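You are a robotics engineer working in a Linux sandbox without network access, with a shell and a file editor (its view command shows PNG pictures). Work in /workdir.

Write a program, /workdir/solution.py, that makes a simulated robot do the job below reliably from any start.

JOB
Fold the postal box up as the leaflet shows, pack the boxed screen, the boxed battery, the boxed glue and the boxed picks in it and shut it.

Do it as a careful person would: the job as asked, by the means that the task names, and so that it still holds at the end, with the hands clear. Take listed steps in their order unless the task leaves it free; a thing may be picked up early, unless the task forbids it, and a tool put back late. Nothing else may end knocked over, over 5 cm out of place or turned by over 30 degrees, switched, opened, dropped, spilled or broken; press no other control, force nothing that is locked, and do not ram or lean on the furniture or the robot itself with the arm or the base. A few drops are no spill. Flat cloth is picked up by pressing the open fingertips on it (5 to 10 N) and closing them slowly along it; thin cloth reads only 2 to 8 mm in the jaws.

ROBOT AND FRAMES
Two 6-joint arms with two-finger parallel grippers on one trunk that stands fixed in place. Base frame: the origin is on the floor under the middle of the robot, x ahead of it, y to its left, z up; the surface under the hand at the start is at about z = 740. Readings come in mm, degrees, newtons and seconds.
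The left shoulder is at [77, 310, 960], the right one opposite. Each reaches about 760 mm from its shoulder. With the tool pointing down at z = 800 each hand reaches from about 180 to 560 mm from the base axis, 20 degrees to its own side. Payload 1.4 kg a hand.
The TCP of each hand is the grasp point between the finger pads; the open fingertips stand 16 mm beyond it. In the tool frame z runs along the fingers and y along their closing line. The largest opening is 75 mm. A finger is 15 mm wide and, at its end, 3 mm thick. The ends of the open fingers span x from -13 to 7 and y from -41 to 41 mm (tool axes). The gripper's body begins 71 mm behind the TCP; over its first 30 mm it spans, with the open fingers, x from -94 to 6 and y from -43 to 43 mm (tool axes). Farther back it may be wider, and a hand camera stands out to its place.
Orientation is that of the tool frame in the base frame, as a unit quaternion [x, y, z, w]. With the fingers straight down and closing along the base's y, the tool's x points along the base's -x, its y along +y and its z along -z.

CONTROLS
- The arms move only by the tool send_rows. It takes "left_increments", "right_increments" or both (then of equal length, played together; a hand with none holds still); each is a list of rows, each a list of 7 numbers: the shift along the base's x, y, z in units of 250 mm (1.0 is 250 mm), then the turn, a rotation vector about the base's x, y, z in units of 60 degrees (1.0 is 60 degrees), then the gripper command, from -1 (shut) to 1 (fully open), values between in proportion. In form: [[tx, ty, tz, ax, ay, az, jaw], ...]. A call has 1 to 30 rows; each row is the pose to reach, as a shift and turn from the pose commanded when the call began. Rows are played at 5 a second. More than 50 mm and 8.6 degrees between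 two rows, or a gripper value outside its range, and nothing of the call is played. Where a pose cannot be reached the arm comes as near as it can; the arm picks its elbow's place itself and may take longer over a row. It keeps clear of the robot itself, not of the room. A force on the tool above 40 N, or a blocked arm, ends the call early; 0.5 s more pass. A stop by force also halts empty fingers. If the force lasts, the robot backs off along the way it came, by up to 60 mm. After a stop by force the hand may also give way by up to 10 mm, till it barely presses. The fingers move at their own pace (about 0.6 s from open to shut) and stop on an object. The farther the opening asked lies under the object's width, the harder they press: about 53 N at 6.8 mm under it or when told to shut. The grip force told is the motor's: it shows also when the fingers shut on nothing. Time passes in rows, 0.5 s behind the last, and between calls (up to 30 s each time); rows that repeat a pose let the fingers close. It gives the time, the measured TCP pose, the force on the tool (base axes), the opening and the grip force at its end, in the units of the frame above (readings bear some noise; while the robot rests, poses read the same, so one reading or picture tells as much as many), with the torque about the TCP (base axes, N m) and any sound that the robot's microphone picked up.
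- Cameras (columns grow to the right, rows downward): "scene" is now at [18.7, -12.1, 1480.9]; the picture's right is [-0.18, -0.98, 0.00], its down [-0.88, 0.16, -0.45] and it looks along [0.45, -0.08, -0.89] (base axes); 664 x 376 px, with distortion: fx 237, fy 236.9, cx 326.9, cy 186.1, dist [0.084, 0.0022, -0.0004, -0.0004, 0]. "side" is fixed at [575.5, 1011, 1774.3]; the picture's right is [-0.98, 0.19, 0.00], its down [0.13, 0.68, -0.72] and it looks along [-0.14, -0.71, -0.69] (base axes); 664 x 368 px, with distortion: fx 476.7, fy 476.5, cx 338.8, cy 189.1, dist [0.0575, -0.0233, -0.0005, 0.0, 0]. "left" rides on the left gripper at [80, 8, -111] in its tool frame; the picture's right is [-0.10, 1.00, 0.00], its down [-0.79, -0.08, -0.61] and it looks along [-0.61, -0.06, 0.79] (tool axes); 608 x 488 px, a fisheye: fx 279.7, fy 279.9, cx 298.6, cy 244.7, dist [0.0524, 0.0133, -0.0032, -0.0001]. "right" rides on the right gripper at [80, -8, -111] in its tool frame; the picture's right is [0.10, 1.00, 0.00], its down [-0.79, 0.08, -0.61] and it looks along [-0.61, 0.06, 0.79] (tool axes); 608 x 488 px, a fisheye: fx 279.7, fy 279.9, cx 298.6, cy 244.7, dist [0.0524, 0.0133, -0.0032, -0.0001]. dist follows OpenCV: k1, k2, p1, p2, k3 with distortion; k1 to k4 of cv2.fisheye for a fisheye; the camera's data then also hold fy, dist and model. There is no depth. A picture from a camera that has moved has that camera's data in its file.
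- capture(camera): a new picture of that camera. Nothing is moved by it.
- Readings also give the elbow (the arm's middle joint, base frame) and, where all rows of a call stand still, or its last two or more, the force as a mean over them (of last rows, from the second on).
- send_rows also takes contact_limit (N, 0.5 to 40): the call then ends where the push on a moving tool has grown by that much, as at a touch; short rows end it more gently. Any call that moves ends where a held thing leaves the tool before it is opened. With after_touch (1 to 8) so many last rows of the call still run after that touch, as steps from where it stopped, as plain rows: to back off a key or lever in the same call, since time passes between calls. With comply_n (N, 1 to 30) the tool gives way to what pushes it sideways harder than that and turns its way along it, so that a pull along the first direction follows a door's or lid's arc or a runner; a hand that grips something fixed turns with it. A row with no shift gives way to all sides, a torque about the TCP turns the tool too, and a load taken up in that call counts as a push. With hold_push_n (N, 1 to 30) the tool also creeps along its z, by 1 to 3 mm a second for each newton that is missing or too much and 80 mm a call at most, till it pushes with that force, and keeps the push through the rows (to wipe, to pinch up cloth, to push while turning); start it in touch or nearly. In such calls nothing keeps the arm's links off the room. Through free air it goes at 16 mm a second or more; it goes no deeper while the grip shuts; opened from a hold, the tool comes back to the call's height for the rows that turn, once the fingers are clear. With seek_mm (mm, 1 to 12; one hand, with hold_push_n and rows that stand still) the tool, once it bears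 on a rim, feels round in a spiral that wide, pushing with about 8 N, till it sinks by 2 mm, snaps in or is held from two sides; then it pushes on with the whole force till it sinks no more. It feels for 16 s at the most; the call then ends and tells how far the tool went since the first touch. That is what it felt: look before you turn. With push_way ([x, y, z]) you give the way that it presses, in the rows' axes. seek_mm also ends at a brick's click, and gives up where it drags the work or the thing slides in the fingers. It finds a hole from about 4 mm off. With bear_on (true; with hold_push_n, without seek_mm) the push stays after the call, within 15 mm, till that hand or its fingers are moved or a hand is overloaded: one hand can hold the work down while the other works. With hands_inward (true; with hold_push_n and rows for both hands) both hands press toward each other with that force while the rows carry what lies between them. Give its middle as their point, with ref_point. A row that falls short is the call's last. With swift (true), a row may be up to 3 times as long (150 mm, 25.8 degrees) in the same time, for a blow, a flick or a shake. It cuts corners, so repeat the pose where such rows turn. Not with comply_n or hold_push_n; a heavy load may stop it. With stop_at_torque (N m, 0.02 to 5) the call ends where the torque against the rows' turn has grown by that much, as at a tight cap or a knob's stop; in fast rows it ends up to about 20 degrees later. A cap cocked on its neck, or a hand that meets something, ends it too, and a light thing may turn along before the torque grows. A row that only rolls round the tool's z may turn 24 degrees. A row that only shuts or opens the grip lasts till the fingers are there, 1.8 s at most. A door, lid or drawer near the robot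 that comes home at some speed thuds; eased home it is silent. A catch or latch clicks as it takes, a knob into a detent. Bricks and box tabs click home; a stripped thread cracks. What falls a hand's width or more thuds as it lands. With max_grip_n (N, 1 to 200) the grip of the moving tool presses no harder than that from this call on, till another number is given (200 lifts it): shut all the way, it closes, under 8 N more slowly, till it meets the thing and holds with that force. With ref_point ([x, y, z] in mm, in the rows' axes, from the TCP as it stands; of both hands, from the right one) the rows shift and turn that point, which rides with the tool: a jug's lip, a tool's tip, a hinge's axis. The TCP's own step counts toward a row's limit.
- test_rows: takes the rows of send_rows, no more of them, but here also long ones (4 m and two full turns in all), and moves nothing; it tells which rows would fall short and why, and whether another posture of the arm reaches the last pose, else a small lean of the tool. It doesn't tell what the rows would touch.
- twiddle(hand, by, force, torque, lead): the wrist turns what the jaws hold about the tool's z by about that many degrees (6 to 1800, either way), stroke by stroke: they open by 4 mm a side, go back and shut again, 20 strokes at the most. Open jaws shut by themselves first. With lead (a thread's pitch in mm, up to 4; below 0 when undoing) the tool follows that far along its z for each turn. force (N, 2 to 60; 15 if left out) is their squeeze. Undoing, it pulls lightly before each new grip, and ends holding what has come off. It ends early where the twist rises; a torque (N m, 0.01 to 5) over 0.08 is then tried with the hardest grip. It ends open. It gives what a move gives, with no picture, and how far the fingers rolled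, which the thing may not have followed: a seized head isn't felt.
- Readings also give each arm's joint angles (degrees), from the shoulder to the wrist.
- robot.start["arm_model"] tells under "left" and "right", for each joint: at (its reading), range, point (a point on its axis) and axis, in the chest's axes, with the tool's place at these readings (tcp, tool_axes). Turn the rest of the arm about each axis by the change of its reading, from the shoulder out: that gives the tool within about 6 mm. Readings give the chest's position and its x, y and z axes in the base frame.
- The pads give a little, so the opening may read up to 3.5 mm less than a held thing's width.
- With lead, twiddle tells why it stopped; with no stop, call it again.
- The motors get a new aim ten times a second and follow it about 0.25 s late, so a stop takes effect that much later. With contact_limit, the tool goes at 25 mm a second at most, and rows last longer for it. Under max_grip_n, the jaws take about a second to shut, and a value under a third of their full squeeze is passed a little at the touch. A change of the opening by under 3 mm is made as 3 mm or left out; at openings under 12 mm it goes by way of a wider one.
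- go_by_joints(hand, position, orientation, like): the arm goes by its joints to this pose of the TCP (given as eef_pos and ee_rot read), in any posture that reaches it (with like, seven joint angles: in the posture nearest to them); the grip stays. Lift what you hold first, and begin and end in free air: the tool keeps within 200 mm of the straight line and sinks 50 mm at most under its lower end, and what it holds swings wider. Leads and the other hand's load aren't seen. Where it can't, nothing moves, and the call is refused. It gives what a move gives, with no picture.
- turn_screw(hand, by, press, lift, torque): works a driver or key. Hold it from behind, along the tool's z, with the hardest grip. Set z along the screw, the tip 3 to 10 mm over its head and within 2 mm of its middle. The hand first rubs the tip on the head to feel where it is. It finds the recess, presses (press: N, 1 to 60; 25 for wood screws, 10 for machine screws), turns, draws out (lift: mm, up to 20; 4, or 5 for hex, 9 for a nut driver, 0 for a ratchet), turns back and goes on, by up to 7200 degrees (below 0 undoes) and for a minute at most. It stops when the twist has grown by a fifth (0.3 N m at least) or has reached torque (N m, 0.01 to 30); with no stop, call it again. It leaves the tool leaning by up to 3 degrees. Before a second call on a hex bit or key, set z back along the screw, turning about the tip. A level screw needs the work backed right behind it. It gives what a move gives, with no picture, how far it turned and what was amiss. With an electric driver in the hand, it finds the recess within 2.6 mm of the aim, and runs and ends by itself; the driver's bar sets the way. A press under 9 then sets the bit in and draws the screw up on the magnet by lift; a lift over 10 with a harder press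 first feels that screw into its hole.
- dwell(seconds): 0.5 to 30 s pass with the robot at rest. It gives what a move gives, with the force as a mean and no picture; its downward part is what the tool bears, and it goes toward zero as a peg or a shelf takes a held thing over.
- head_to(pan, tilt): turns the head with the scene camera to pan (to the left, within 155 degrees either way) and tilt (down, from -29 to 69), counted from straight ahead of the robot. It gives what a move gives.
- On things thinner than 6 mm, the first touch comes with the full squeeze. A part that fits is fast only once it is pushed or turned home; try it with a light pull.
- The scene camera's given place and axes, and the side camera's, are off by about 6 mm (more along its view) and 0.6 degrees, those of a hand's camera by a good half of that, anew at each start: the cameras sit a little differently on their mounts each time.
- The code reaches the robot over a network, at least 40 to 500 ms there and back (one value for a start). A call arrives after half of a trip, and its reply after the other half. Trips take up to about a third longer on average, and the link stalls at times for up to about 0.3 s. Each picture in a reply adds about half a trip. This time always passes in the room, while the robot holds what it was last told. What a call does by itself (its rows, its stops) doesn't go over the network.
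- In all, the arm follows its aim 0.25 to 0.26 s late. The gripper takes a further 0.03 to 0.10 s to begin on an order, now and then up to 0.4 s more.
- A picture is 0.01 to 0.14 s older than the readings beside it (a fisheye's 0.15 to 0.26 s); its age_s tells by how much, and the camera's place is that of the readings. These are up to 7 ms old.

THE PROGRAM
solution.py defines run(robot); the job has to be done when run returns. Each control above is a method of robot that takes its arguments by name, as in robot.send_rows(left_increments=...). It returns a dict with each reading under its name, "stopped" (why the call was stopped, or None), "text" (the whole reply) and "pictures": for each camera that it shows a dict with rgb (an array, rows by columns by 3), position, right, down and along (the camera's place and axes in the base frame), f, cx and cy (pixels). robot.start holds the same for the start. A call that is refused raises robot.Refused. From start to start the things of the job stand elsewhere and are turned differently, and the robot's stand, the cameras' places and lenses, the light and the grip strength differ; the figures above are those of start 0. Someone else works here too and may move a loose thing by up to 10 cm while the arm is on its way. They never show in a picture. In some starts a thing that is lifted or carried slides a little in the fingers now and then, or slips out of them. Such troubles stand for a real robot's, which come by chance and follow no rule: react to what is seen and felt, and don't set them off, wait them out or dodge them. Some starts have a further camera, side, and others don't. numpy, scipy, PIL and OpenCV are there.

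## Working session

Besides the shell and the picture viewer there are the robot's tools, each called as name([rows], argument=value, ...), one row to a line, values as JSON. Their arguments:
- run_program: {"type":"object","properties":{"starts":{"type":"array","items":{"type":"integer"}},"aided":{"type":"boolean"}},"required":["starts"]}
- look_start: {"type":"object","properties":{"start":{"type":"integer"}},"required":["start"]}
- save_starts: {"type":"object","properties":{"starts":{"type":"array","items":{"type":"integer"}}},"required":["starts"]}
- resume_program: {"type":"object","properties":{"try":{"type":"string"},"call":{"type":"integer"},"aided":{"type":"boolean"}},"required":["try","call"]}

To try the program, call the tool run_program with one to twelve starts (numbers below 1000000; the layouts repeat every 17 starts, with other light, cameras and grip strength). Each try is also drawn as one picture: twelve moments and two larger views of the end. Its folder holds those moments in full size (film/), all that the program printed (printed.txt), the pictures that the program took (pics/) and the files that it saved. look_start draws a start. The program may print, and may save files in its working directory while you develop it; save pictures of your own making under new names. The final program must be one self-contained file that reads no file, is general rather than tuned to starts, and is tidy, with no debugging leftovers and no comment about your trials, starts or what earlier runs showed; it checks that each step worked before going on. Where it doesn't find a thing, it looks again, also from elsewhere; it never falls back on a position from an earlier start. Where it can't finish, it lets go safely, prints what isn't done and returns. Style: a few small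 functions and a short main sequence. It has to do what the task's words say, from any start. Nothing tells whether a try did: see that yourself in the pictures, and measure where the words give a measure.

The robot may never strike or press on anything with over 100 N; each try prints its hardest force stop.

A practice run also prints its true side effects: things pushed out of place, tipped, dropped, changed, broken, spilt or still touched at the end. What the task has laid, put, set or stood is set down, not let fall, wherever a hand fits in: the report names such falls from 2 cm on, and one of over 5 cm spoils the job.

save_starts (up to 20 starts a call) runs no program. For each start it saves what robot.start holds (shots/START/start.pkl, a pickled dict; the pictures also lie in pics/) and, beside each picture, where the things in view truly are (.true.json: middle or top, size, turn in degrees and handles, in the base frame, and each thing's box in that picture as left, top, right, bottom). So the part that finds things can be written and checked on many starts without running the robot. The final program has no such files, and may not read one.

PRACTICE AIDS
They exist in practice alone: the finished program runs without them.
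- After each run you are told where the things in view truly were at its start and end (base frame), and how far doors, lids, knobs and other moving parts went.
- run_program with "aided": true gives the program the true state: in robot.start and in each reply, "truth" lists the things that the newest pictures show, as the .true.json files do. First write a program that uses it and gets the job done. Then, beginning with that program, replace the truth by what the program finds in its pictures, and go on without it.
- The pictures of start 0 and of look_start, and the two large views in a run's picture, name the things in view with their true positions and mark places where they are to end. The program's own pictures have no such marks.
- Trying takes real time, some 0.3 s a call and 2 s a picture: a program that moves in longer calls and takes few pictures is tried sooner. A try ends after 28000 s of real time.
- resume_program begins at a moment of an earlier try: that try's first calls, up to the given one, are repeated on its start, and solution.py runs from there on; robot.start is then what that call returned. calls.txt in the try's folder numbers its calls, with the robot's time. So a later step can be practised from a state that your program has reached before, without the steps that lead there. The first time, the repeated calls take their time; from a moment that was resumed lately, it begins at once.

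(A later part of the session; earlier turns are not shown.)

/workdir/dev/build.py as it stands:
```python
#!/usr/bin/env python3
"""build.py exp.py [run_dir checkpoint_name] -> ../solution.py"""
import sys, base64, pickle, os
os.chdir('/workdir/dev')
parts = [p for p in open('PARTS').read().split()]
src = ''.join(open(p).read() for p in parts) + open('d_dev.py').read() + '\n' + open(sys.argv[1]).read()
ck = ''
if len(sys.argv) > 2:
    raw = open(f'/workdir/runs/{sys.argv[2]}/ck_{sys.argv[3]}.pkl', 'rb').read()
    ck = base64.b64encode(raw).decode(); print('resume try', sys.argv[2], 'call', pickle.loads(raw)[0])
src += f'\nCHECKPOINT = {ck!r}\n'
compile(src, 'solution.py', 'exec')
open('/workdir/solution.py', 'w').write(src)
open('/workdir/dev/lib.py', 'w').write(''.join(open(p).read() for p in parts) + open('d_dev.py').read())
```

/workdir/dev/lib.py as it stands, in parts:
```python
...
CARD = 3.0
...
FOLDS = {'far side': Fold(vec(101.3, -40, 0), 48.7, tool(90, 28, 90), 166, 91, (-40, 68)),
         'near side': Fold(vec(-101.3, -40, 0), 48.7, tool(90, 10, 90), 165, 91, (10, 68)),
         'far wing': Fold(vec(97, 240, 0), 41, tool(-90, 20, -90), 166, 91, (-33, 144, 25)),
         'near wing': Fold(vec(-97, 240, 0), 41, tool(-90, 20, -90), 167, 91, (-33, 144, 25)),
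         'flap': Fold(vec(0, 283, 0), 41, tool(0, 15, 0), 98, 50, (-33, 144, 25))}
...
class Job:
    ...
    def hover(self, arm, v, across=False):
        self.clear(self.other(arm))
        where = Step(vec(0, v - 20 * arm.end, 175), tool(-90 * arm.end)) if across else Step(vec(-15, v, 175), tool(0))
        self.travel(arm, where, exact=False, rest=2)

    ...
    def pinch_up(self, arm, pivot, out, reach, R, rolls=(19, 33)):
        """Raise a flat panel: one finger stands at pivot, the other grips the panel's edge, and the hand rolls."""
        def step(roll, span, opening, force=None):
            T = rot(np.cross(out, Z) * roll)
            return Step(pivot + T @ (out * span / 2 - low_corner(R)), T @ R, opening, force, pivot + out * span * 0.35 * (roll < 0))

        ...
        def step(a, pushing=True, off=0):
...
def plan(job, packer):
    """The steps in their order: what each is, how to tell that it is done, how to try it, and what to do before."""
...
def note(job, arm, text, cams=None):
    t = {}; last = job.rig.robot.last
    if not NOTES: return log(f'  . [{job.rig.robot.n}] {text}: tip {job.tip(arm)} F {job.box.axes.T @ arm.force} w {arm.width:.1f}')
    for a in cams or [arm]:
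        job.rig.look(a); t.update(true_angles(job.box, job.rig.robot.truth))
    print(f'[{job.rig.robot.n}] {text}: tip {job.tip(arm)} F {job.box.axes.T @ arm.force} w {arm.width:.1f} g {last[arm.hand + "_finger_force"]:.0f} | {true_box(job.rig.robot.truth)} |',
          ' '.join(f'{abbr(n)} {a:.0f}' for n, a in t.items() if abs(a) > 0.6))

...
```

```bash
cd /workdir/dev; cat p_arm.py
```

```text
# ---------------------------------------------------------------- the arms

TIP = vec(0, 0, 16)
WRIST = vec(-44, 0, -166.3)
NEAREST = vec(229, -np.inf, -np.inf)


class Halt(Exception):
    """The job can't go on."""


class Slipped(Halt):
    """What the hand held is gone."""


class Arm:
    """One arm. Its poses are those of the fingertips, with the arm's estimated errors taken out."""
    # joint zeros (6), give under the arm's weight (4), camera shift (3) and turn (3), base shift (3) and tilt (2)
    PRIOR = np.r_[np.zeros(6), 0.05, 0.05, 0.5, 0.58, np.zeros(10), -1]
    SPREAD = np.r_[[2.0] * 6, 0.02, 0.02, 0.15, 0.15, [3.0] * 3, [0.35] * 3, [6.0] * 3, 1, 1]
    STIFFNESS = vec(200, 320, 250, 15, 15, 10)

    def __init__(self, start, hand):
        self.hand, self.side = hand, 1 if hand == 'left' else -1
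        self.chain = Chain(start, hand)
        self.errors = self.PRIOR.copy()
        self.opening = 75.0
        self.read(start)
        self.aim, self.adrift = self.motors, False

    def read(self, reply):
        h = self.hand
        self.motors = np.array(reply[h + '_eef_pos']), Rotation.from_quat(reply[h + '_ee_rot']).as_matrix()
        self.joints = np.array(reply[h + '_joint angles'])[Chain.JOINTS]
        self.force = np.array(reply[h + '_contact_force'])
        self.width = reply[h + '_width']

    def weight_torques(self, q):
        p, R, points, axes = self.chain.forward(q)
        wrist = p + R @ WRIST
        masses = [(1, (points[1] + points[2]) / 2, 1.4), (2, (points[2] + points[3]) / 2, 1.0),
                  (3, (points[3] + wrist) / 2, 0.45), (4, wrist + 20 * R[:, 2], 0.4), (5, wrist + 80 * R[:, 2], 0.7)]
        lever = [sum(m * (c - points[j]) for k, c, m in masses if k >= j) for j in range(6)]
        return (np.cross(lever, -0.00981 * Z) * axes).sum(1)

    def joint_errors(self, q, errors):
        return errors[:6] + np.r_[0, errors[6:10], 0] * self.weight_torques(q)

    def mounting(self, errors):
        """How the arm's base truly stands: a turn and a shift."""
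        T, base = rot([errors[19], errors[20], 0]), self.chain.points[0]
        return T, base - T @ base + errors[16:19]

    def true_pose(self, motors, q, errors=None):
        errors = self.errors if errors is None else errors
        p0, R0 = self.chain.forward(q)[:2]
        p1, R1 = self.chain.forward(q + self.joint_errors(q, errors))[:2]
        R, (T, t) = R1 @ R0.T @ motors[1], self.mounting(errors)
        return T @ (motors[0] + p1 - p0 + R @ TIP) + t, T @ R

    @property
    def pose(self):
        return self.true_pose(self.motors, self.joints)

    @property
    def goal(self):
        """The pose last asked for."""
        q = self.chain.inverse(*self.aim)
        return self.true_pose(self.aim, self.joints if q is None else q)

    def joints_for(self, p, R):
        T, t = self.mounting(self.errors)
        q = self.chain.inverse(T.T @ (p - R @ TIP - t), T.T @ R)
        return None if q is None else q - self.joint_errors(q, self.errors)

    def margin(self, p, R):
        """Degrees that the pose leaves to the nearest joint limit or a straight elbow; negative if out of reach."""
        q, (low, high) = self.joints_for(p, R), self.chain.limits.T
        return -99.0 if q is None else min(*(q - low), *(high - q), 0.35 * (q[2] - 22))

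    def bearing(self, p):
        return angle(*(p - self.chain.points[0])[1::-1])

    def eased(self, p, R):
        """The turn R, leaned away from the arm's base as little as it takes to leave the joints some room."""
        axis = unit(np.cross(p - self.chain.points[0], Z))
        return max((rot(axis * lean) @ R for lean in range(0, 58, 3)), key=lambda Q: min(self.margin(p, Q), 7))

    def motor_pose(self, p, R):
        if self.margin(p, R) < 0.3:
            raise Halt(f'the {self.hand} hand cannot reach {np.round(p)}')
        p, R = self.chain.forward(self.joints_for(p, R))[:2]
        return np.maximum(p, NEAREST), R

    def pressing(self, p, R, force, at=None):
        """The pose to ask for so that the soft joints press with a force at a pose."""
        at = p if at is None else at
        q = self.chain.inverse(*self.motor_pose(p, R))
        points, axes = self.chain.forward(q)[2:]
        give = np.degrees(1 / self.STIFFNESS) + np.r_[0, self.errors[6:10], 0]
        q = q + give * (np.cross((at - points) / 1000, force) * axes).sum(1)
        return self.true_pose(self.chain.forward(q)[:2], q)

    def rows(self, poses):
        rows, (p0, R0) = [], self.aim
        for p, R, opening in poses:
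            p, R = self.motor_pose(p, R)
            rows.append([float(v) for v in np.r_[(p - p0) / 250, rotvec(R @ R0.T) / 60, np.clip(opening / 37.5 - 1, -1, 1)]])
        return rows


def blend(a, b, t):
    return a[0] + (b[0] - a[0]) * t, rot(rotvec(b[1] @ a[1].T) * t) @ a[1]


def spaced(ways, step):
    """The arms' ways in even steps that keep pace with each other."""
    tracks = {arm: [] for arm in ways}
    at = {arm: (*arm.goal, arm.opening) for arm in ways}
    for k in range(max(map(len, ways.values()))):
        to = {arm: (*way[min(k, len(way) - 1)], at[arm][2]) for arm, way in ways.items()}
        turns = {a: np.linalg.norm(rotvec(to[a][1] @ at[a][1].T)) for a in ways}
        n = max(max(np.linalg.norm(to[a][0] - at[a][0]) / step, turns[a] / min(7.5, step)) for a in ways)
        for t in np.linspace(0, 1, max(1, int(np.ceil(n))) + 1)[1:]:
            for arm in ways:
                tracks[arm].append((*blend(at[arm], to[arm], t), at[arm][2] + (to[arm][2] - at[arm][2]) * t))
        at = to
    return tracks


class Rig:
    """Both arms and the cameras."""

    def __init__(self, robot):
        self.robot = robot
        self.left, self.right = self.arms = [Arm(robot.start, h) for h in HANDS]
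        self.scene_errors, self.clicks = np.zeros(6), 0

    def call(self, control, **arguments):
        try:
            return getattr(self.robot, control)(**arguments)
        except self.robot.Refused as refusal:
            raise Halt(refusal) from None

    def take(self, reply):
        self.clicks += str(reply.get('heard')).count('click')
        for arm in self.arms:
            arm.read(reply)
        return reply

    def move(self, ways, step=35.0, rest=0, carrying=False, **options):
        """Lead each arm in ways through its list of (place, turn[, opening]); return why it stopped early, if so."""
        while True:
            goals = {arm: [arm.goal] for arm in self.arms}
            tracks = {arm: t + t[-1:] * rest for arm, t in spaced(ways, step).items()}
            total = len(tracks[next(iter(ways))])
            size = int(np.ceil(total / np.ceil(total / 30)))
            for k in range(0, total, size):
                stopped = self.play({arm: t[k:k + size] for arm, t in tracks.items()}, options)
                if stopped:
                    break
            if not stopped or carrying or 'left the tool' not in stopped:
                return stopped
            row = min(k + int(re.search(r'\d+', stopped)[0]), total - 1)
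            ways, rest = goals | {arm: t[row:] for arm, t in tracks.items()}, 0

    def follow(self, ways, **options):
        stopped = self.move(ways, **options)
        if stopped:
            raise (Slipped if 'left the tool' in stopped else Halt)(stopped)

    def travel(self, arm, to, height=110, exact=True, **options):
        """Up from where the hand is, across and down to a pose; the hand turns the way its joints allow."""
        ends = [(vec(p[0], p[1], max(p[2], TABLE + height)), R) for p, R in (arm.pose, to[:2])]
        first, last = ((p, arm.eased(p, R)) for p, R in ends)
        q = [arm.chain.inverse(*arm.motor_pose(*pose)) for pose in (first, last)]
        between = [(blend(first, last, t)[0], arm.chain.forward(q[0] + (q[1] - q[0]) * t)[1]) for t in (1 / 3, 2 / 3)]
        across = [(p, arm.eased(p, R)) for p, R in between] if np.abs(q[1] - q[0]).max() > 50 else []
        way = [(*first, arm.opening), *across, (*last, *to[2:])]
        self.follow({arm: way + [to] * exact}, **options)

    def play(self, tracks, options):
        rows = {arm.hand + '_increments': arm.rows(t) for arm, t in tracks.items()}
        reply = self.take(self.call('send_rows', **rows, **options))
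        short = any('out of reach' in key for key in reply)
        for arm in self.arms:
            if arm in tracks:
                arm.opening = tracks[arm][-1][2]
            if reply['stopped'] or short:
                arm.aim, arm.adrift = arm.motors, True
            elif arm in tracks:
                arm.aim = arm.motor_pose(*tracks[arm][-1][:2])
        if short:
            raise Halt('an arm is in the way of the robot itself')
        return reply['stopped']

    def anchor(self, arm):
        """After a stop the pose that the robot holds as commanded is only roughly known: set it anew, in free air."""
        if arm.adrift:
            p, R = arm.aim
            self.take(self.call('go_by_joints', hand=arm.hand, position=p.tolist(), like=np.insert(arm.joints, 2, 0).tolist(),
                                orientation=Rotation.from_matrix(R).as_quat().tolist()))
            arm.adrift = False

    def look(self, arm=None):
        name = arm.hand if arm else 'scene'
        return View(self.call('capture', camera=name)['pictures'][name], self, arm)


# ---------------------------------------------------------------- the cameras

class View:
    """A picture with its camera's place."""

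    def __init__(self, picture, rig, arm):
        self.data, self.rgb, self.arm = picture, picture['rgb'], arm
        self.given = np.array(picture['position']), np.array([picture[k] for k in ('right', 'down', 'along')]).T
        if arm:
            self.motors, self.joints, self.width = arm.motors, arm.joints, arm.width
        self.place, self.axes = self.camera(arm.errors if arm else rig.scene_errors)

    def camera(self, errors):
        place, axes = self.given
        if not self.arm:
            return place + errors[:3], rot(errors[3:]) @ axes
        p0, R0 = self.motors
        p, R = self.arm.true_pose(self.motors, self.joints, errors)
        return p + R @ (R0.T @ (place - p0) - TIP + errors[10:13]), R @ rot(errors[13:16]) @ R0.T @ axes

    def project(self, points, camera=None):
        place, axes = camera or (self.place, self.axes)
        x, y, z = np.moveaxis((points - place) @ axes, -1, 0)
        c, k = self.data, self.data['dist']
        if c['model'] == 'fisheye':
            r = np.hypot(x, y) + 1e-9
            t = np.arctan2(r, z)
            s = t * np.polyval([k[3], k[2], k[1], k[0], 1], t * t) / r
            u, v = x * s, y * s
        else:
            x, y = x / z, y / z
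            r2 = x * x + y * y
            s = np.polyval([k[4], k[1], k[0], 1], r2)
            u = x * s + 2 * k[2] * x * y + k[3] * (r2 + 2 * x * x)
            v = y * s + 2 * k[3] * x * y + k[2] * (r2 + 2 * y * y)
        return np.stack([c['cx'] + c['f'] * u, c['cy'] + c['fy'] * v], -1)

    def blue(self):
        """The blue channel, in which card stands out most, with the robot's dark hands blanked out."""
        rgb = self.rgb.astype(np.float32)
        blue = cv2.GaussianBlur(rgb[..., 2], (0, 0), 0.7)
        light = cv2.GaussianBlur(rgb.max(2), (0, 0), 1.5)
        dark = cv2.morphologyEx((light < 0.42 * np.percentile(light, 90)).astype(np.uint8), cv2.MORPH_OPEN, np.ones((7, 7)))
        blue[cv2.dilate(dark, np.ones((9, 9))) > 0] = np.nan
        return blue

    def sample(self, image, points):
        uv = self.project(points).astype(np.float32)
        return cv2.remap(image, uv[..., 0], uv[..., 1], cv2.INTER_LINEAR)

    def from_above(self, x, y, z):
        """The picture laid onto the level plane z, with rows along x and columns along y."""
        return self.sample(self.rgb, np.stack(np.broadcast_arrays(x[:, None], y[None], z), -1)).astype(np.float32)
```

```bash
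cd /workdir/runs; for d in 079_* 072_*; do echo -n "$d "; grep -A1 '== 5 ' $d/log.txt | tail -1 | sed 's/.*|//'; done; sec(){ awk -v a="== $2 " -v b="== $3 " 'index($0,a){p=1} index($0,b){p=0} p' $1/log.txt | cut -c1-190; }; sec 079_start43 9 10;  sec 079_start47 6 7; cat ../dev/dry.py
```

```text
079_start38  front 49/40 top 0/4 inner 0/15
079_start40  front 43/41 top 6/9 inner 7/10
079_start42  front 43/41 top 8/4 inner 8/17 FFE 93/86
079_start43  front 43/40 top 6/7 inner 7/13
079_start46  front 41/41 top 7/1 inner 8/19
079_start47  front 43/42 top 7/7 inner 8/12
079_start48  front 41/41 top 7/3 inner 8/17
079_start49  front 39/40 top 8/3 inner 10/16
079_start50  front 42/41 top 7/4 inner 8/14
079_start51  front 33/41 top 14/3 inner 14/18
079_start52  front 43/42 top 7/4 inner 7/14
079_start53  front 49/41 top 0/8 inner 0/11
072_start34  front 49/42 top 0/10 inner 0/6 FFE 93/86
072_start35  front 42/43 top 7/7 inner 7/8
072_start36  front 42/42 top 7/5 inner 7/14
072_start37  front 42/42 top 7/8 inner 7/10
072_start38  front 43/43 top 4/8 inner 5/2
072_start39  front 42/41 top 7/15 inner 7/4
072_start40  front 43/42 top 6/8 inner 7/9
072_start41  front 43/42 top 6/13 inner 7/4
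072_start42  front 43/42 top 7/13 inner 7/4
072_start43 072_start44  front 42/41 top 6/12 inner 6/4
072_start45  front 43/42 top 5/11 inner 6/4
[313] == 9 fold the near wing
[315] look l [390.8 -26. ] 0.4 q0.99 | 386,-21,741 1 t0 | NW 12/0
  . [317] landed: tip [-120.1  238.6    0.3] F [-1.4  0.5 24.9] w 58.0
  . [318] closed: tip [-114.4  238.2    1.1] F [-0.7  0.2 19.2] w 45.1
  . [319] roll 19 w 45.1: tip [-106.2  238.7    8.9] F [-5.9  1.7 31.7] w 43.8
  . [321] landed: tip [-118.7  237.9    1.6] F [-1.4 -0.8 21.5] w 51.1
  . [322] closed: tip [-115.6  237.8    1.6] F [ 0.3  0.6 22.1] w 41.7
  . [323] roll 33 w 41.7: tip [-105.6  238.3   11.5] F [-5.8  1.1 23.4] w 36.3
[327] look l [389.2 -29.1] 3.1 q0.13 | 314,-37,741 -14 t0 | NW 13/19
   [328] TIGHT hands 349 platform 171 joints 2
[330] look S [317.3 -38.9] -15.8 q0.74 | 314,-37,741 -14 t0 | 
[332] look l [318.4 -41. ] -14.9 q0.97 | 314,-37,741 -14 t0 | NW 17/19
  . [338] pushed: tip [-26.7 234.6  17.3] F [-2.2 -0.4  3.5] w 75.0
[344] look l [317.4 -40.6] -15.0 q0.96 | 314,-37,741 -14 t0 | NW 87/88
[221] == 6 raise the back wall
[223] look r [389.2 -44.4] -1.6 q0.97 | 387,-49,742 -2 t0 | back 0 lid 0/0
centre from [389.2 -44.4  -1.6] off [ 3.8 16.4  1.6] shifts [ 5.  16.4 -3.8 16.5]
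[228] slide right way [ 6.7 20.4] lag [-3.4 -5.5 -0.3] F [-2.2 -5.5 12.9] left way [-5.1 20.2] lag [-1.2 -0.2  1.4] F [ 1.  -6.2 10.8]
[229] slide right way [ 6.7 20.4] lag [-3.2 -5.2 -0.1] F [-2.1 -4.5 12.7] left way [-5.1 20.2] lag [-1.  -0.4  1.4] F [ 3.4 -5.7 16.2]
[230] slide right way [ 6.7 20.4] lag [-2.9 -5.  -0.1] F [ 1.  -2.4 13. ] left way [-5.1 20.2] lag [-0.7  0.   1.2] F [ 2.5 -5.  15.2]
[234] look r [393.7 -30.1] 0.2 q0.96 | 392,-35,741 0 t0 | 
[236] look r [394.6 -30.2] 0.0 q0.99 | 392,-35,741 0 t0 | back 0 lid 0/-0
[239] look l [394.1 -30.6] 0.0 q0.90 | 392,-35,741 0 t0 | flap 0/0
  . [241] landed: tip [ -1.4 302.9  -1.3] F [-1.5 -0.6 26.8] w 54.6
  . [242] closed: tip [ -1.3 302.2  -1. ] F [-0.6  0.1 27.7] w 47.6
  . [243] roll 19 w 47.6: tip [  1.3 296.3   7.6] F [-1.4  4.4 28.9] w 46.2
  . [245] landed: tip [ -0.7 304.7  -0.4] F [-1.8  2.4 26.4] w 52.9
  . [246] closed: tip [ -0.6 302.2  -0.2] F [-1.5  2.4 26.5] w 46.5
  . [247] roll 33 w 46.5: tip [  3.1 293.6  13.3] F [-1.7  4.9 28.1] w 40.3
[251] look l [395.4 -28.8] -0.1 q0.86 | 392,-32,741 0 t0 | flap 18/22
  . [256] under: tip [-20.5 302.6  28.3] F [0.4 1.8 0.7] w 59.6
  . [257] lifted 25: tip [-19.9 241.3 165.5] F [-0.6  0.5 -1.4] w 59.9
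  . [258] lifted 50: tip [-20.3 166.1 227.7] F [-0.9  0.6 -0.8] w 59.9
  . [259] lifted 91: tip [-22.2   6.6 247.7] F [-2.4  1.1  0.5] w 59.9
[264] look r [394.2 -27.6] 0.0 q0.78 | 392,-31,741 0 t0 | back 35 lid 0/-0
"""Kinematic dry run: the arms follow their rows exactly; nothing is seen."""
from off import *
import lib, sys
from scipy.spatial import cKDTree
from t6 import truth
lib.NOTES = False
lib.Rig.play = lib._play
lib.log = lambda *a: None
class Fake:
    Refused = RuntimeError
    def __init__(self, s):
        self.start = pickle.load(open(f'/workdir/shots/{s}/start.pkl', 'rb')); self.n = 0; self.t = 0
        self.chains = {h: Chain(self.start, h) for h in HANDS}
        self.state = {h: [np.array(self.start[h + '_eef_pos']), Rotation.from_quat(self.start[h + '_ee_rot']).as_matrix(), 75.] for h in HANDS}
        self.rec = []; self.stage = ''; self.width = None; self.truth = None
    def reply(self):
        r = {'stopped': None, 't': self.t, 'heard': 'click click'}
        for h, (p, R, w) in self.state.items():
            q = self.chains[h].inverse(p, R)
            r.update({h + '_eef_pos': p, h + '_ee_rot': Rotation.from_matrix(R).as_quat(), h + '_joint angles': np.insert(q, 2, 0), h + '_contact_force': np.zeros(3), h + '_width': w, h + '_finger_force': 0})
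        self.last = r; self.n += 1; self.t += 0.9
        return r
    def send_rows(self, **kw):
        base = {h: list(s) for h, s in self.state.items()}
        rows = {h: kw[h + '_increments'] for h in HANDS if h + '_increments' in kw}
        n = len(next(iter(rows.values()))); assert n <= 30
        for k in range(n):
            for h in rows:
                r = np.array(rows[h][k]); p, R = base[h][0] + r[:3] * 250, rot(r[3:6] * 60) @ base[h][1]
                d, a = np.linalg.norm(p - self.state[h][0]), np.linalg.norm(rotvec(R @ self.state[h][1].T))
                assert d <= 50 and a <= 8.6, (self.stage, d, a)
                w = (r[6] + 1) * 37.5
                if w < 1 and base[h][2] > 1 and kw.get('max_grip_n') in (14, 10): w = self.width or base[h][2] - 6
                if w < 1 and kw.get('max_grip_n') == 15: w = 2.5
                self.state[h] = [p, R, w]
            self.t += 0.2
            self.rec.append((self.stage, tuple(rows), {h: tuple(s) for h, s in self.state.items()}, sys._getframe(1)))
            self.rec[-1] = self.rec[-1][:3] + (where(),)
        return self.reply()
    def go_by_joints(self, **kw): return self.reply()
    def head_to(self, **kw): return self.reply()
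    def dwell(self, seconds): self.t += seconds; return self.reply()
def where():
    f = sys._getframe(2); names = []
    while f:
        if f.f_code.co_name not in ('play', 'move', 'follow', 'go', 'travel', 'together', '<lambda>', '<module>', 'attempt'): names.append(f'{f.f_code.co_name}:{f.f_lineno}')
        f = f.f_back
    return names[0]
def audit(robot, rig, box, leaflet=590, every=2):
    out = {}
    for stage, moving, st, src in robot.rec[::every]:
        o = out.setdefault(stage, dict(joint=(99, ''), q3=(999, ''), hands=(999, ''), plat=(999, ''), leaf=(999, ''), low=[]))
        cl = {}
        for a in rig.arms:
            p, R, w = st[a.hand]; cl[a.hand], m = arm_cloud(a, p, R, w)
            if a.hand in moving:
                c = cl[a.hand]; q = a.chain.inverse(p, R)
                tp, tR = a.true_pose((p, R), q); tc = hand_cloud(w) @ tR.T + tp
                d = np.maximum(c - [150, 999, 855], [0, -999, 770] - c).clip(0)
                inside = (tc[:, 1] > -220) & (tc[:, 1] < 350)
                leaf = ((leaflet + (tc[:, 2] - TABLE) * np.tan(np.radians(27)) - tc[:, 0]) * cos(27))[inside].min(initial=999)
                for k, v in (('joint', m), ('q3', q[2]), ('plat', np.linalg.norm(d, axis=1).min()), ('leaf', leaf)): o[k] = min(o[k], (round(float(v)), src))
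                o['low'] += list(box.local(tc[tc[:, 2] < TABLE + 24]))
        o['hands'] = min(o['hands'], (round(cKDTree(cl['left']).query(cl['right'])[0].min()), src))
    return out
def show(out):
    for stage, o in out.items():
        low = np.array(o.pop('low')).reshape(-1, 3)
        print(f'{stage:8}', ' '.join(f'{k} {v[0]}' + (f'({v[1]})' if v[0] < dict(joint=6, q3=42, hands=40, plat=25, leaf=25)[k] else '') for k, v in o.items()),
              '| low', *( [low.min(0)[:2].round(), low.max(0)[:2].round()] if len(low) else []))
lib.Job.see = lambda self, arm, *c, **k: True
lib.ajar = lambda view, box: box.changed(angles=dict(back=90, lid=55))
lib.Rig.look = lambda self, arm=None: None
def setup(s, errs=None):
    robot = Fake(s); rig = Rig(robot)
    if errs is not None: rig.left.errors, rig.right.errors = errs
    rig.move({arm: [parked(arm)] for arm in rig.arms})
    return robot, rig
def one(s, k=0, verbose=True, dx=0):
    T = truth(s); robot, rig = setup(s); rng = np.random.default_rng(k * 17 + s)
    if k:
        for a in rig.arms: a.errors = Arm.PRIOR + Arm.SPREAD * rng.normal(size=21) * 0.9
    b = T['postal box']; job = Job(rig, vec(*b['centre'][:2], b['yaw'])); packer = Packer(job); ev = []
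    if k: job.home = job.home + rng.uniform(-1, 1, 3) * (7, 15, 2) + (2, 0, 0)
    packer.spots = {i: vec(*T['boxed ' + i.name]['centre'][:2], TABLE, T['boxed ' + i.name]['yaw'] + 90) for i in ITEMS}
    packer.scan = lambda w: None; packer.sight = lambda arm, item: 0
    lib.find_item = lambda *a: (9, None); lib.report_item = lambda *a: None
    pick, dn = packer.pick, packer.draw_near
    def pick2(arm, item, goal):
        robot.width = item.size[1] - 1; r = pick(arm, item, goal); robot.width = None; ev.append(f'{item.name[:3]}>{goal[0]:.0f},{goal[1]:.0f}'); return r
    def dn2(arm, item): dn(arm, item); ev.append(f'DRAW {item.name[:3]} {packer.spots[item][:2].round()}')
    packer.pick, packer.draw_near = pick2, dn2
    for name, done, act, prepare in plan(job, packer):
        robot.stage = name
        try:
            if not (done() or prepare() and done()): act()
            assert done()
        except (Halt, StopIteration, AssertionError) as e: ev.append(('FAIL', name, str(e)[-40:], [f'{f.name}:{f.lineno}' for f in traceback.extract_tb(e.__traceback__)[1:5]]))
    text = [' '.join(map(str, (s, job.box.side, robot.n, round(robot.t), *ev)))] if verbose else [f'{s} {k} {e}' for e in ev if e[0] == 'FAIL']
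    for st, o in audit(robot, rig, job.box).items():
        bad = [f'{n} {v}' for n, v in o.items() if n != 'low' and v[0] < dict(joint=2, q3=33 if verbose else 28, hands=35 if verbose else 22, plat=15 if verbose else 3, leaf=-999)[n]]
        if bad: text.append(f'      {s} {k} {st} ' + ' '.join(bad))
    return text
if __name__ == '__main__':
    from multiprocessing import Pool
    with Pool(2) as p:
        for k in map(int, sys.argv[1:]):
            for text in p.starmap(one, [(s, k, k == 0) for s in range(17)]):
                for t in text: print(t)
```

```bash
cd /workdir/dev; cat p_see.py p_box.py
```

```text
# ---------------------------------------------------------------- seeing the box

def card_map(view, x, y):
    """The table from above: 1 where it is bright and bluer than the wood, else 0."""
    top = view.from_above(x, y, TABLE + CARD) + 1
    near = top[(x > 300) & (x < 600)].reshape(-1, 3)
    warmth = near[:, 0] / near[:, 2] * (near[:, 1] > np.median(near[:, 1]) * 0.7)
    wood = np.median(near[warmth > np.percentile(warmth, 60)], 0)
    tint = np.log(top[..., 2] / top[..., 0]) - np.log(wood[2] / wood[0])
    return (np.clip((tint - 0.1) / 0.15, 0, 1) * (top[..., 2] > wood[2])).astype(np.float32)


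def search(view, box, turns, res=4.0):
    """How well the box's shape matches the scene at best, and the box shifted and turned to that place."""
    x, y = np.arange(-60, 900, res), np.arange(-640, 640, res)
    card, best = card_map(view, x, y), (-1, box)
    for turn in turns:
        turned, inside = box.changed(turn=Z * turn), np.zeros((151, 151), np.uint8)
        middle = turned.at(70 * Y)
        for name in PANELS:
            rays = turned.at(turned.on(name, BORDERS[name][0])) - view.place
            shape = view.place + rays * (TABLE + CARD - view.place[2]) / rays[:, 2:] - middle
            cv2.fillConvexPoly(inside, np.round(shape[:, 1::-1] / res + 75).astype(np.int32), 1)
        rim = cv2.dilate(inside, np.ones((9, 9))) - inside
        score = cv2.matchTemplate(card, (inside / inside.sum() - rim / rim.sum()).astype(np.float32), cv2.TM_CCORR)
        i, j = np.unravel_index(score.argmax(), score.shape)
        if score[i, j] > best[0]:
            best = score[i, j], turned.changed(vec(x[i + 75], y[j + 75], TABLE) - middle)
    return best


def register(view, box, loose=(), reaches=(12, 7, 4, 3)):
    """Fit the box's pose and its loose creases to a picture; return the box and the share of its edges that fit."""
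    spread = np.r_[8, 8, 1.2, 0.3, 0.3, 3, [12] * len(loose)]
    moved = lambda x: box.changed(x[:3], x[3:6], {name: box.angles[name] + a for name, a in zip(loose, x[6:])})
    x = np.zeros(len(spread))
    for reach in reaches:
        edges = moved(x).edges(view.place)
        ok, uv, n = find_edges(view, *moved(x).placed(edges), reach)
        if ok.sum() < 20:
            return box, 0.0
        miss = lambda x: ((view.project(moved(x).placed(edges)[0][ok]) - uv) * n).sum(1)
        soft = lambda d, scale: np.sign(d) * scale * np.sqrt(np.log1p((d / scale) ** 2))
        x = least_squares(lambda x: np.r_[soft(miss(x), reach / 4) * 0.3, x / spread], x, x_scale=spread, max_nfev=6).x
    in_sight = np.isfinite(edge_profiles(view, *moved(x).placed(edges), 1)[2]).all(1)
    return moved(x), (np.abs(miss(x)) < 1.5).sum() / max(in_sight.sum(), 40)


def shapes(ranges):
    """Every combination of angles; ranges gives them for each crease, or for a tuple of creases that bend alike."""
    groups = [(names,) if isinstance(names, str) else names for names in ranges]
    return [{name: a for names, a in zip(groups, angles) for name in names} for angles in itertools.product(*ranges.values())]


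def best_shape(view, box, choices):
    """Of some choices of angles, the one whose edges show best; those near the box's own are preferred."""
    carried = set(choices[0])
    for name in PANELS:
        if PANELS[name][0] in carried:
            carried.add(name)

    def score(angles):
        bent = box.changed(angles=angles)
        edges = bent.edges(view.place, sorted(carried))
        drop = edge_profiles(view, *bent.placed(edges), 1)[2] if edges else np.empty((0, 1))
        drop = drop[np.isfinite(drop).all(1)].max(1)
        surprise = max(abs(a - box.angles[name]) for name, a in angles.items())
        return np.clip(drop / 0.1, 0, 1).sum() / (len(drop) + 8) - min(0.003 * surprise, 0.1) - 0.1 * (surprise > 95)

    return max(choices, key=score)


def perceive(view, box, choices):
    """The box as a picture shows it, with the best of each list of choices, and the share of its edges that fit."""
    box = register(view, box)[0]
    for some in choices:
        box = box.changed(angles=best_shape(view, box, some))
    return register(view, box, [name for name in PANELS if box.angles[name] and name not in box.locked], (5, 3, 3))


def ajar(view, box):
    """The box with its lid held a little open, from three lines: the wall top's and the flap's two. None if they are faint."""
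    blue = view.rgb[..., 2].astype(np.float32)

    def sharpness(name, v, outward, box):
        strips = np.stack(np.broadcast_arrays(np.arange(-70, 11, 4), v + outward * vec(-2, -1, 1, 2)[:, None], 0), -1)
        return np.median(vec(1, 1, -1, -1) @ view.sample(blue, box.at(box.on(name, strips))))

    ridge, crease, edge = (functools.partial(sharpness, *line) for line in (('top', -137.5, -1), ('flap', 282, -1), ('flap', 324, 1)))
    box = max((box.changed(box.axes[:, 1] * v) for v in np.arange(-40, 10, 0.5)), key=ridge)
    box = max((box.changed(angles=dict(back=90, lid=a)) for a in np.arange(26, 68, 0.25)), key=crease)
    box = max((box.changed(angles=dict(flap=a)) for a in range(90)), key=edge)
    return box if edge(box) > 0.8 * np.percentile(blue, 90) else None


# ---------------------------------------------------------------- the box

def panels():
    """Each panel's parent, its outward way, its crease's distance from the floor's middle and its outline, lying flat."""
    whole = lambda half: [(-u, v) for u, v in half[::-1]] + half
    found = {'floor': (None, None, 0, whole([(101.3, -81.3), (101.3, 81.3)])),
             'front': ('floor', -Y, 81.3, whole([(101, -81.3), (101, -129)])),
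             'top': ('front', -Y, 129, whole([(99.2, -129), (99, -136)])),
             'inner': ('top', -Y, 136, whole([(99, -136), (96, -182.5)])),
             'back': ('floor', Y, 81.3, whole([(101, 81.3), (101, 130)])),
             'lid': ('back', Y, 130, whole([(97, 130), (97, 283)])),
             'flap': ('lid', Y, 283, whole([(93.6, 283), (81.3, 324)]))}
    for s, name in ((-1, 'near '), (1, 'far ')):
        own = lambda shape: [(s * u, v) for u, v in shape]
        found[name + 'side'] = 'floor', s * X, 101.3, own([(101.3, -79), (150, -79), (150, 78), (101.3, 78)])
        found[name + 'front ear'] = name + 'side', -Y, 79, own([(103, -79), (103, -138), (138, -138), (147.7, -119), (148.2, -79)])
        found[name + 'back ear'] = name + 'side', Y, 78, own([(103, 78), (103, 134), (138.4, 134), (148.2, 115.5), (148.2, 78)])
        found[name + 'wing'] = 'lid', s * X, 97, own([(97, 135.5), (110, 140), (120.7, 150.2), (130, 164.5), (138.1, 182), (138.1, 262), (97, 277.5)])
    return found


def borders(shape):
    """Starts, ends and outward normals of a convex outline's sides."""
    a = np.c_[shape, np.full(len(shape), CARD / 2)]
    b = np.roll(a, -1, 0)
    n = np.cross(b - a, Z) / np.linalg.norm(b - a, axis=1)[:, None]
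    return a, b, n * np.sign(((a - a.mean(0)) * n).sum(1))[:, None]


def rim(name, step=5.0):
    """Points along a flat panel's outline, their outward normals, and whether they lie on a cut edge."""
    points, normals = [], []
    for a, b, n in zip(*BORDERS[name]):
        length = np.linalg.norm(b - a)
        for d in np.arange(3, length - 2.9, step):
            points.append(a + (b - a) * d / length)
            normals.append(n)
    points, normals = np.array(points), np.array(normals)
    joined = [other for other in PANELS if PANELS[other][0] == name or other == PANELS[name][0]]
    return points, normals, ~np.any([covers(other, points + normals) for other in joined], 0)


def covers(name, points):
    a, _, n = BORDERS[name]
    return (points @ n.T <= (a * n).sum(1)).all(1)


PANELS = panels()
BORDERS = {name: borders(PANELS[name][3]) for name in PANELS}
RIMS = {name: rim(name) for name in PANELS}


class Box:
    """Where the box lies and how it is folded. Its frame has u away from the robot, v toward the lid and z up."""

    def __init__(self, spot):
        self.side = 1 if abs(spot[2]) > 90 else -1
        self.origin = vec(spot[0], spot[1], TABLE)
        self.axes = rot(Z * (spot[2] + 90 * (1 + self.side))) * [1, -self.side, 1]
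        self.angles, self.locked = dict.fromkeys(PANELS, 0.0), ()

    def at(self, p):
        return self.origin + np.asarray(p, float) @ self.axes.T

    def pose(self, p, R):
        """A hand's pose in the box's frame as one in the base frame."""
        return self.at(p), self.axes @ R * [1, -self.side, 1]

    def local(self, p):
        return (p - self.origin) @ self.axes

    @property
    def turn(self):
        return angle(self.axes[1, 0], self.axes[0, 0])

    @property
    def spot(self):
        return vec(*self.origin[:2], self.turn + 90 * (1 + self.side))

    def folding(self, name):
        """Turn and shift that take a panel from the flat blank to its place in the box's frame."""
        parent, out, distance, _ = PANELS[name]
        if not parent:
            return np.eye(3), np.zeros(3)
        R, t = self.folding(parent)
        Q, crease = rot(np.cross(out, Z) * self.angles[name]), out * distance + Z * CARD / 2
        return R @ Q, t + R @ (crease - Q @ crease)

    def on(self, name, p):
        R, t = self.folding(name)
        return np.asarray(p, float) @ R.T + t

    def changed(self, shift=(0, 0, 0), turn=(0, 0, 0), angles=()):
        other = copy.copy(self)
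        other.origin, other.axes = self.origin + shift, rot(turn) @ self.axes
        other.angles = {**self.angles, **dict(angles)}
        return other

    def nearest_card(self, eye, points):
        """How far short of each point the line of sight meets card; very negative if it never does."""
        depth = np.full(len(points), -1e6)
        for name in PANELS:
            R, t = self.folding(name)
            e, p = (eye - t) @ R, (points - t) @ R
            s = (CARD / 2 - e[2]) / (p[:, 2] - e[2] + 1e-9)
            hit = covers(name, e + s[:, None] * (p - e)) & (s > 0)
            depth[hit] = np.maximum(depth, (1 - s) * np.linalg.norm(p - e, axis=1))[hit]
        return depth

    def edges(self, eye, names=PANELS):
        """Where a bright face is seen to end: per panel, the flat points, the ways across and the ways along."""
        eye, found = self.local(eye), {}
        for name in names:
            (R, t), (points, normals, cut) = self.folding(name), RIMS[name]
            rays = (eye - t) @ R - points
            rays /= np.linalg.norm(rays, axis=1)[:, None]
            facing = np.sign(rays[:, 2:]) * Z
            face = points + facing * CARD / 2
            probes = np.vstack([face - 2 * normals, face + 3 * normals, face + 9 * normals]) @ R.T + t
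            inside, close, farther = self.nearest_card(eye, probes).reshape(3, -1)
            brown = cut & ((rays * normals).sum(1) > 0.3) & (close < -2)
            on_table = (np.maximum(close, farther) < -1e5) & (np.abs(rays[:, 2]) > 0.2)
            seen = (brown | on_table) & (inside < 1)
            if seen.any():
                found[name] = np.stack([face, np.where(brown[:, None], -facing, normals), np.cross(normals, Z)])[:, seen]
        return found

    def placed(self, edges):
        """Edges in the base frame."""
        parts = [np.empty((3, 0, 3))]
        for name, flat in edges.items():
            R, t = self.folding(name)
            parts.append(flat @ R.T + [[t], [0 * t], [0 * t]])
        points, across, along = np.concatenate(parts, 1) @ self.axes.T
        return self.origin + points, across, along
```

```bash
cd /workdir/dev; cat e35.py e40.py | head -40; sed -n 312,330p ../runs/079_start43/calls.txt | cut -c1-200; cat > e42.py <<'E'
NOTES = True
def main(robot, state):
    first, job, packer = state; rig = job.rig; rig.robot = robot
    name, *step = plan(job, packer)[first + 1]
    step[0]()
    fold = FOLDS['near wing']; out = -X
    job.pinch_up(job.back, fold.at - 12.5 * out + CARD * Z, out, fold.length + 12.5, fold.R)
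    note(job, job.back, 'lifted')
    job.hover(job.back, 240, True)
    note(job, job.back, 'hovered')
E
python3 build.py e42.py 079_start43 9
```

```text
NOTES = True
def main(robot, state):
    if state:
        first, job, packer = state; rig = job.rig; rig.robot = robot
    else:
        rig = Rig(robot); first = -1
        job = Job(rig, find_blank(rig)); packer = Packer(job)
    for k, (name, *step) in list(enumerate(plan(job, packer), -1))[first + 1:]:
        mark(rig, f'{k}' if k >= 0 else '99', (k, job, packer), name)
        if k == globals().get('UNTIL'): return
        perform(job, *step)
    job.back_off()
    print('DONE', robot.last['t'])
UNTIL = 2
NOTES = False
def main(robot, state):
    if state:
        first, job, packer = state; rig = job.rig; rig.robot = robot
    else:
        rig = Rig(robot); first = -1
        job = Job(rig, find_blank(rig)); packer = Packer(job)
    for k, (name, *step) in list(enumerate(plan(job, packer), -1))[first + 1:]:
        mark(rig, f'{k}' if k >= 0 else '99', (k, job, packer), name)
        if k == globals().get('UNTIL'): return
        perform(job, *step)
    job.back_off()
    print('DONE', robot.last['t'])
312 903.8 s send_rows
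313 904.0 s capture
314 906.2 s send_rows
315 906.5 s capture
316 909.5 s send_rows
317 912.1 s send_rows
318 918.8 s send_rows
319 921.6 s send_rows
320 924.5 s send_rows
321 926.3 s send_rows
322 933.0 s send_rows
323 937.2 s send_rows
324 940.9 s send_rows
325 943.1 s send_rows
326 946.0 s send_rows
327 946.2 s capture
328 951.3 s send_rows
329 953.9 s send_rows
330 954.1 s capture
resume try 079_start43 call 313
```

resume_program(try="079_start43", call=313, aided=true)

```text
start 43: the program ran to its end; ended at 948 s after 21 calls; force stops 0; side effects: none; picture: runs/080_start43/film.png
truly, at the start (base frame, mm): postal box middle [461.0, 23.0, 741.0], turned -1.0 degrees; boxed screen middle [655.0, 452.0, 749.0], turned -89.0 degrees; postal box inside top [461.0, 24.0, 743.0], turned -1.0 degrees; boxed battery middle [692.0, 341.0, 749.0], turned 148.0 degrees; boxed glue middle [408.0, -342.0, 750.0], turned -176.0 degrees; boxed picks middle [538.0, -264.0, 748.0], turned 23.0 degrees; postal box left front ear middle [335.0, -83.0, 741.0], turned to -0.0 degrees (shut 90.0, open 0.0); postal box left side middle [335.0, 24.0, 741.0], turned to 0.0 degrees (shut 90.0, open 0.0); postal box wall top middle [460.0, -110.0, 741.0], turned to -0.0 degrees (shut 90.0, open 0.0); postal box front wall middle [460.0, -83.0, 741.0], turned to -0.0 degrees (shut 90.0, open 0.0); postal box inner wall middle [460.0, -137.0, 741.0], turned to -0.0 degrees (shut 90.0, open 0.0); postal box left back ear middle [337.0, 129.0, 741.0], turned to 0.0 degrees (shut 90.0, open 0.0); postal box right front ear middle [586.0, -86.0, 741.0], turned to -0.0 degrees (shut 90.0, open 0.0); postal box back wall middle [462.0, 129.0, 741.0], turned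 to -0.0 degrees (shut 90.0, open 0.0); postal box lid flap middle [464.0, 325.0, 741.0], turned to 0.0 degrees (shut 90.0, open 0.0); postal box right side middle [587.0, 22.0, 741.0], turned to 0.0 degrees (shut 90.0, open 0.0)
truly, at the end (base frame, mm): postal box middle [301.0, -38.0, 741.0], turned -17.0 degrees; boxed screen middle [655.0, 452.0, 749.0], turned -89.0 degrees; postal box inside top [302.0, -36.0, 743.0], turned -17.0 degrees; boxed battery middle [692.0, 341.0, 749.0], turned 148.0 degrees; boxed glue middle [349.0, -345.0, 750.0], turned -90.0 degrees; boxed picks middle [330.0, -419.0, 748.0], turned -89.0 degrees; postal box lid flap middle [390.0, 247.0, 779.0], turned to 21.1 degrees (shut 90.0, open 0.0); postal box lid middle [362.0, 158.0, 759.0], turned to -0.9 degrees (shut 90.0, open 0.0); postal box right lid wing middle [456.0, 130.0, 778.0], turned to 88.9 degrees (shut 90.0, open 0.0); postal box left lid wing middle [254.0, 194.0, 765.0], turned to 19.4 degrees (shut 90.0, open 0.0); postal box right front ear middle [347.0, -134.0, 765.0], turned to 89.6 degrees (shut 90.0, open 0.0); postal box back wall middle [333.0, 63.0, 745.0], turned to 8.6 degrees (shut 90.0, open 0.0); postal box right back ear middle [396.0, 17.0, 765.0], turned to 85.3 degrees (shut 90.0, open 0.0); postal box left back ear middle [254.0, 61.0, 765.0], turned to 86.1 degrees (shut 90.0, open 0.0); postal box wall top middle [278.0, -113.0, 789.0], turned to 92.4 degrees (shut 90.0, open 0.0); postal box front wall middle [277.0, -116.0, 766.0], turned to 89.4 degrees (shut 90.0, open 0.0)
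truly, parts that move: postal box left front ear turns from 90 (shut) to 0 (open) degrees: -0 at the start, -78.9 to 162.2 on the way, 89.6 at the end; postal box left side turns from 90 (shut) to 0 (open) degrees: 0 at the start, -0.1 to 161.7 on the way, 90.1 at the end; postal box wall top turns from 90 (shut) to 0 (open) degrees: -0 at the start, -0 to 97.5 on the way, 92.4 at the end; postal box front wall turns from 90 (shut) to 0 (open) degrees: -0 at the start, -0.3 to 90.5 on the way, 89.4 at the end; postal box inner wall turns from 90 (shut) to 0 (open) degrees: -0 at the start, -0.1 to 109.5 on the way, 86.8 at the end; postal box left back ear turns from 90 (shut) to 0 (open) degrees: 0 at the start, -78.9 to 162.5 on the way, 86.1 at the end; postal box right front ear turns from 90 (shut) to 0 (open) degrees: -0 at the start, -78.9 to 160.5 on the way, 89.6 at the end; postal box back wall turns from 90 (shut) to 0 (open) degrees: -0 at the start, -0.1 to 90.5 on the way, 8.6 at the end
```

```bash
cd /workdir/dev; cat ../runs/080_start43/log.txt | cut -c1-200; python3 vw.py 080_start43 4 0.75 - 315-335
```

```text
[315] look l [389.9 -26.6] 0.2 q0.99 | 386,-21,741 1 t0 | NW 0/0
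[318] landed: tip [-119.5  238.5    0.6] F [-1.9 -0.3 24.4] w 58.0 g 0 | 386,-21,749 1 t6 | flap 21 NBE 86 back 6 FW 90 top 92 front 89 NS 90 inner 87
[320] closed: tip [-114.1  237.8    0.9] F [-1.1  0.3 19.9] w 45.1 g 10 | 386,-21,749 1 t6 | flap 21 NBE 86 back 6 FW 90 top 92 front 89 NS 90 inner 87
[322] roll 19 w 45.1: tip [-106.2  238.6    8.9] F [-4.3  1.2 33.4] w 43.7 g 11 | 386,-21,749 1 t6 | NW 26 flap 21 NBE 86 back 6 FW 90 top 92 front 89 NS 90 FBE 85
[325] landed: tip [-118.   237.1    1.8] F [ 0.6 -0.2 19.1] w 51.4 g 0 | 386,-21,750 1 t6 | NW 8 flap 21 NBE 86 back 6 FW 90 top 92 front 89 NS 90 inner 87
[327] closed: tip [-115.3  237.7    1.4] F [-0.  -0.9 21.4] w 42.3 g 11 | 386,-21,750 1 t6 | NW 8 flap 21 NBE 86 back 6 FW 90 top 92 front 89 NS 90 inner 87
[329] roll 33 w 42.3: tip [-105.1  238.    11.5] F [-4.8  0.  21.8] w 36.7 g 7 | 386,-21,750 1 t6 | NW 44 flap 21 NBE 86 back 6 FW 90 top 92 front 89 FBE 85 NS 90
[332] lifted: tip [-118.4  234.3   37.6] F [ 0.1 -0.  -1. ] w 48.3 g 0 | 301,-38,741 -17 t0 | NW 19 lid -1 flap 21 NBE 86 back 9 FW 89 FFE 90 NS 90 FBE 85 top 92
[334] hovered: tip [  0.7 220.3 173.2] F [-1.   1.  -1.1] w 18.3 g 0 | 301,-38,741 -17 t0 | flap 21 lid -1 FW 89 NW 19 FFE 90 back 9 FBE 85 NBE 86 top 92 front 89
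9 (1098, 1824, 3)
```

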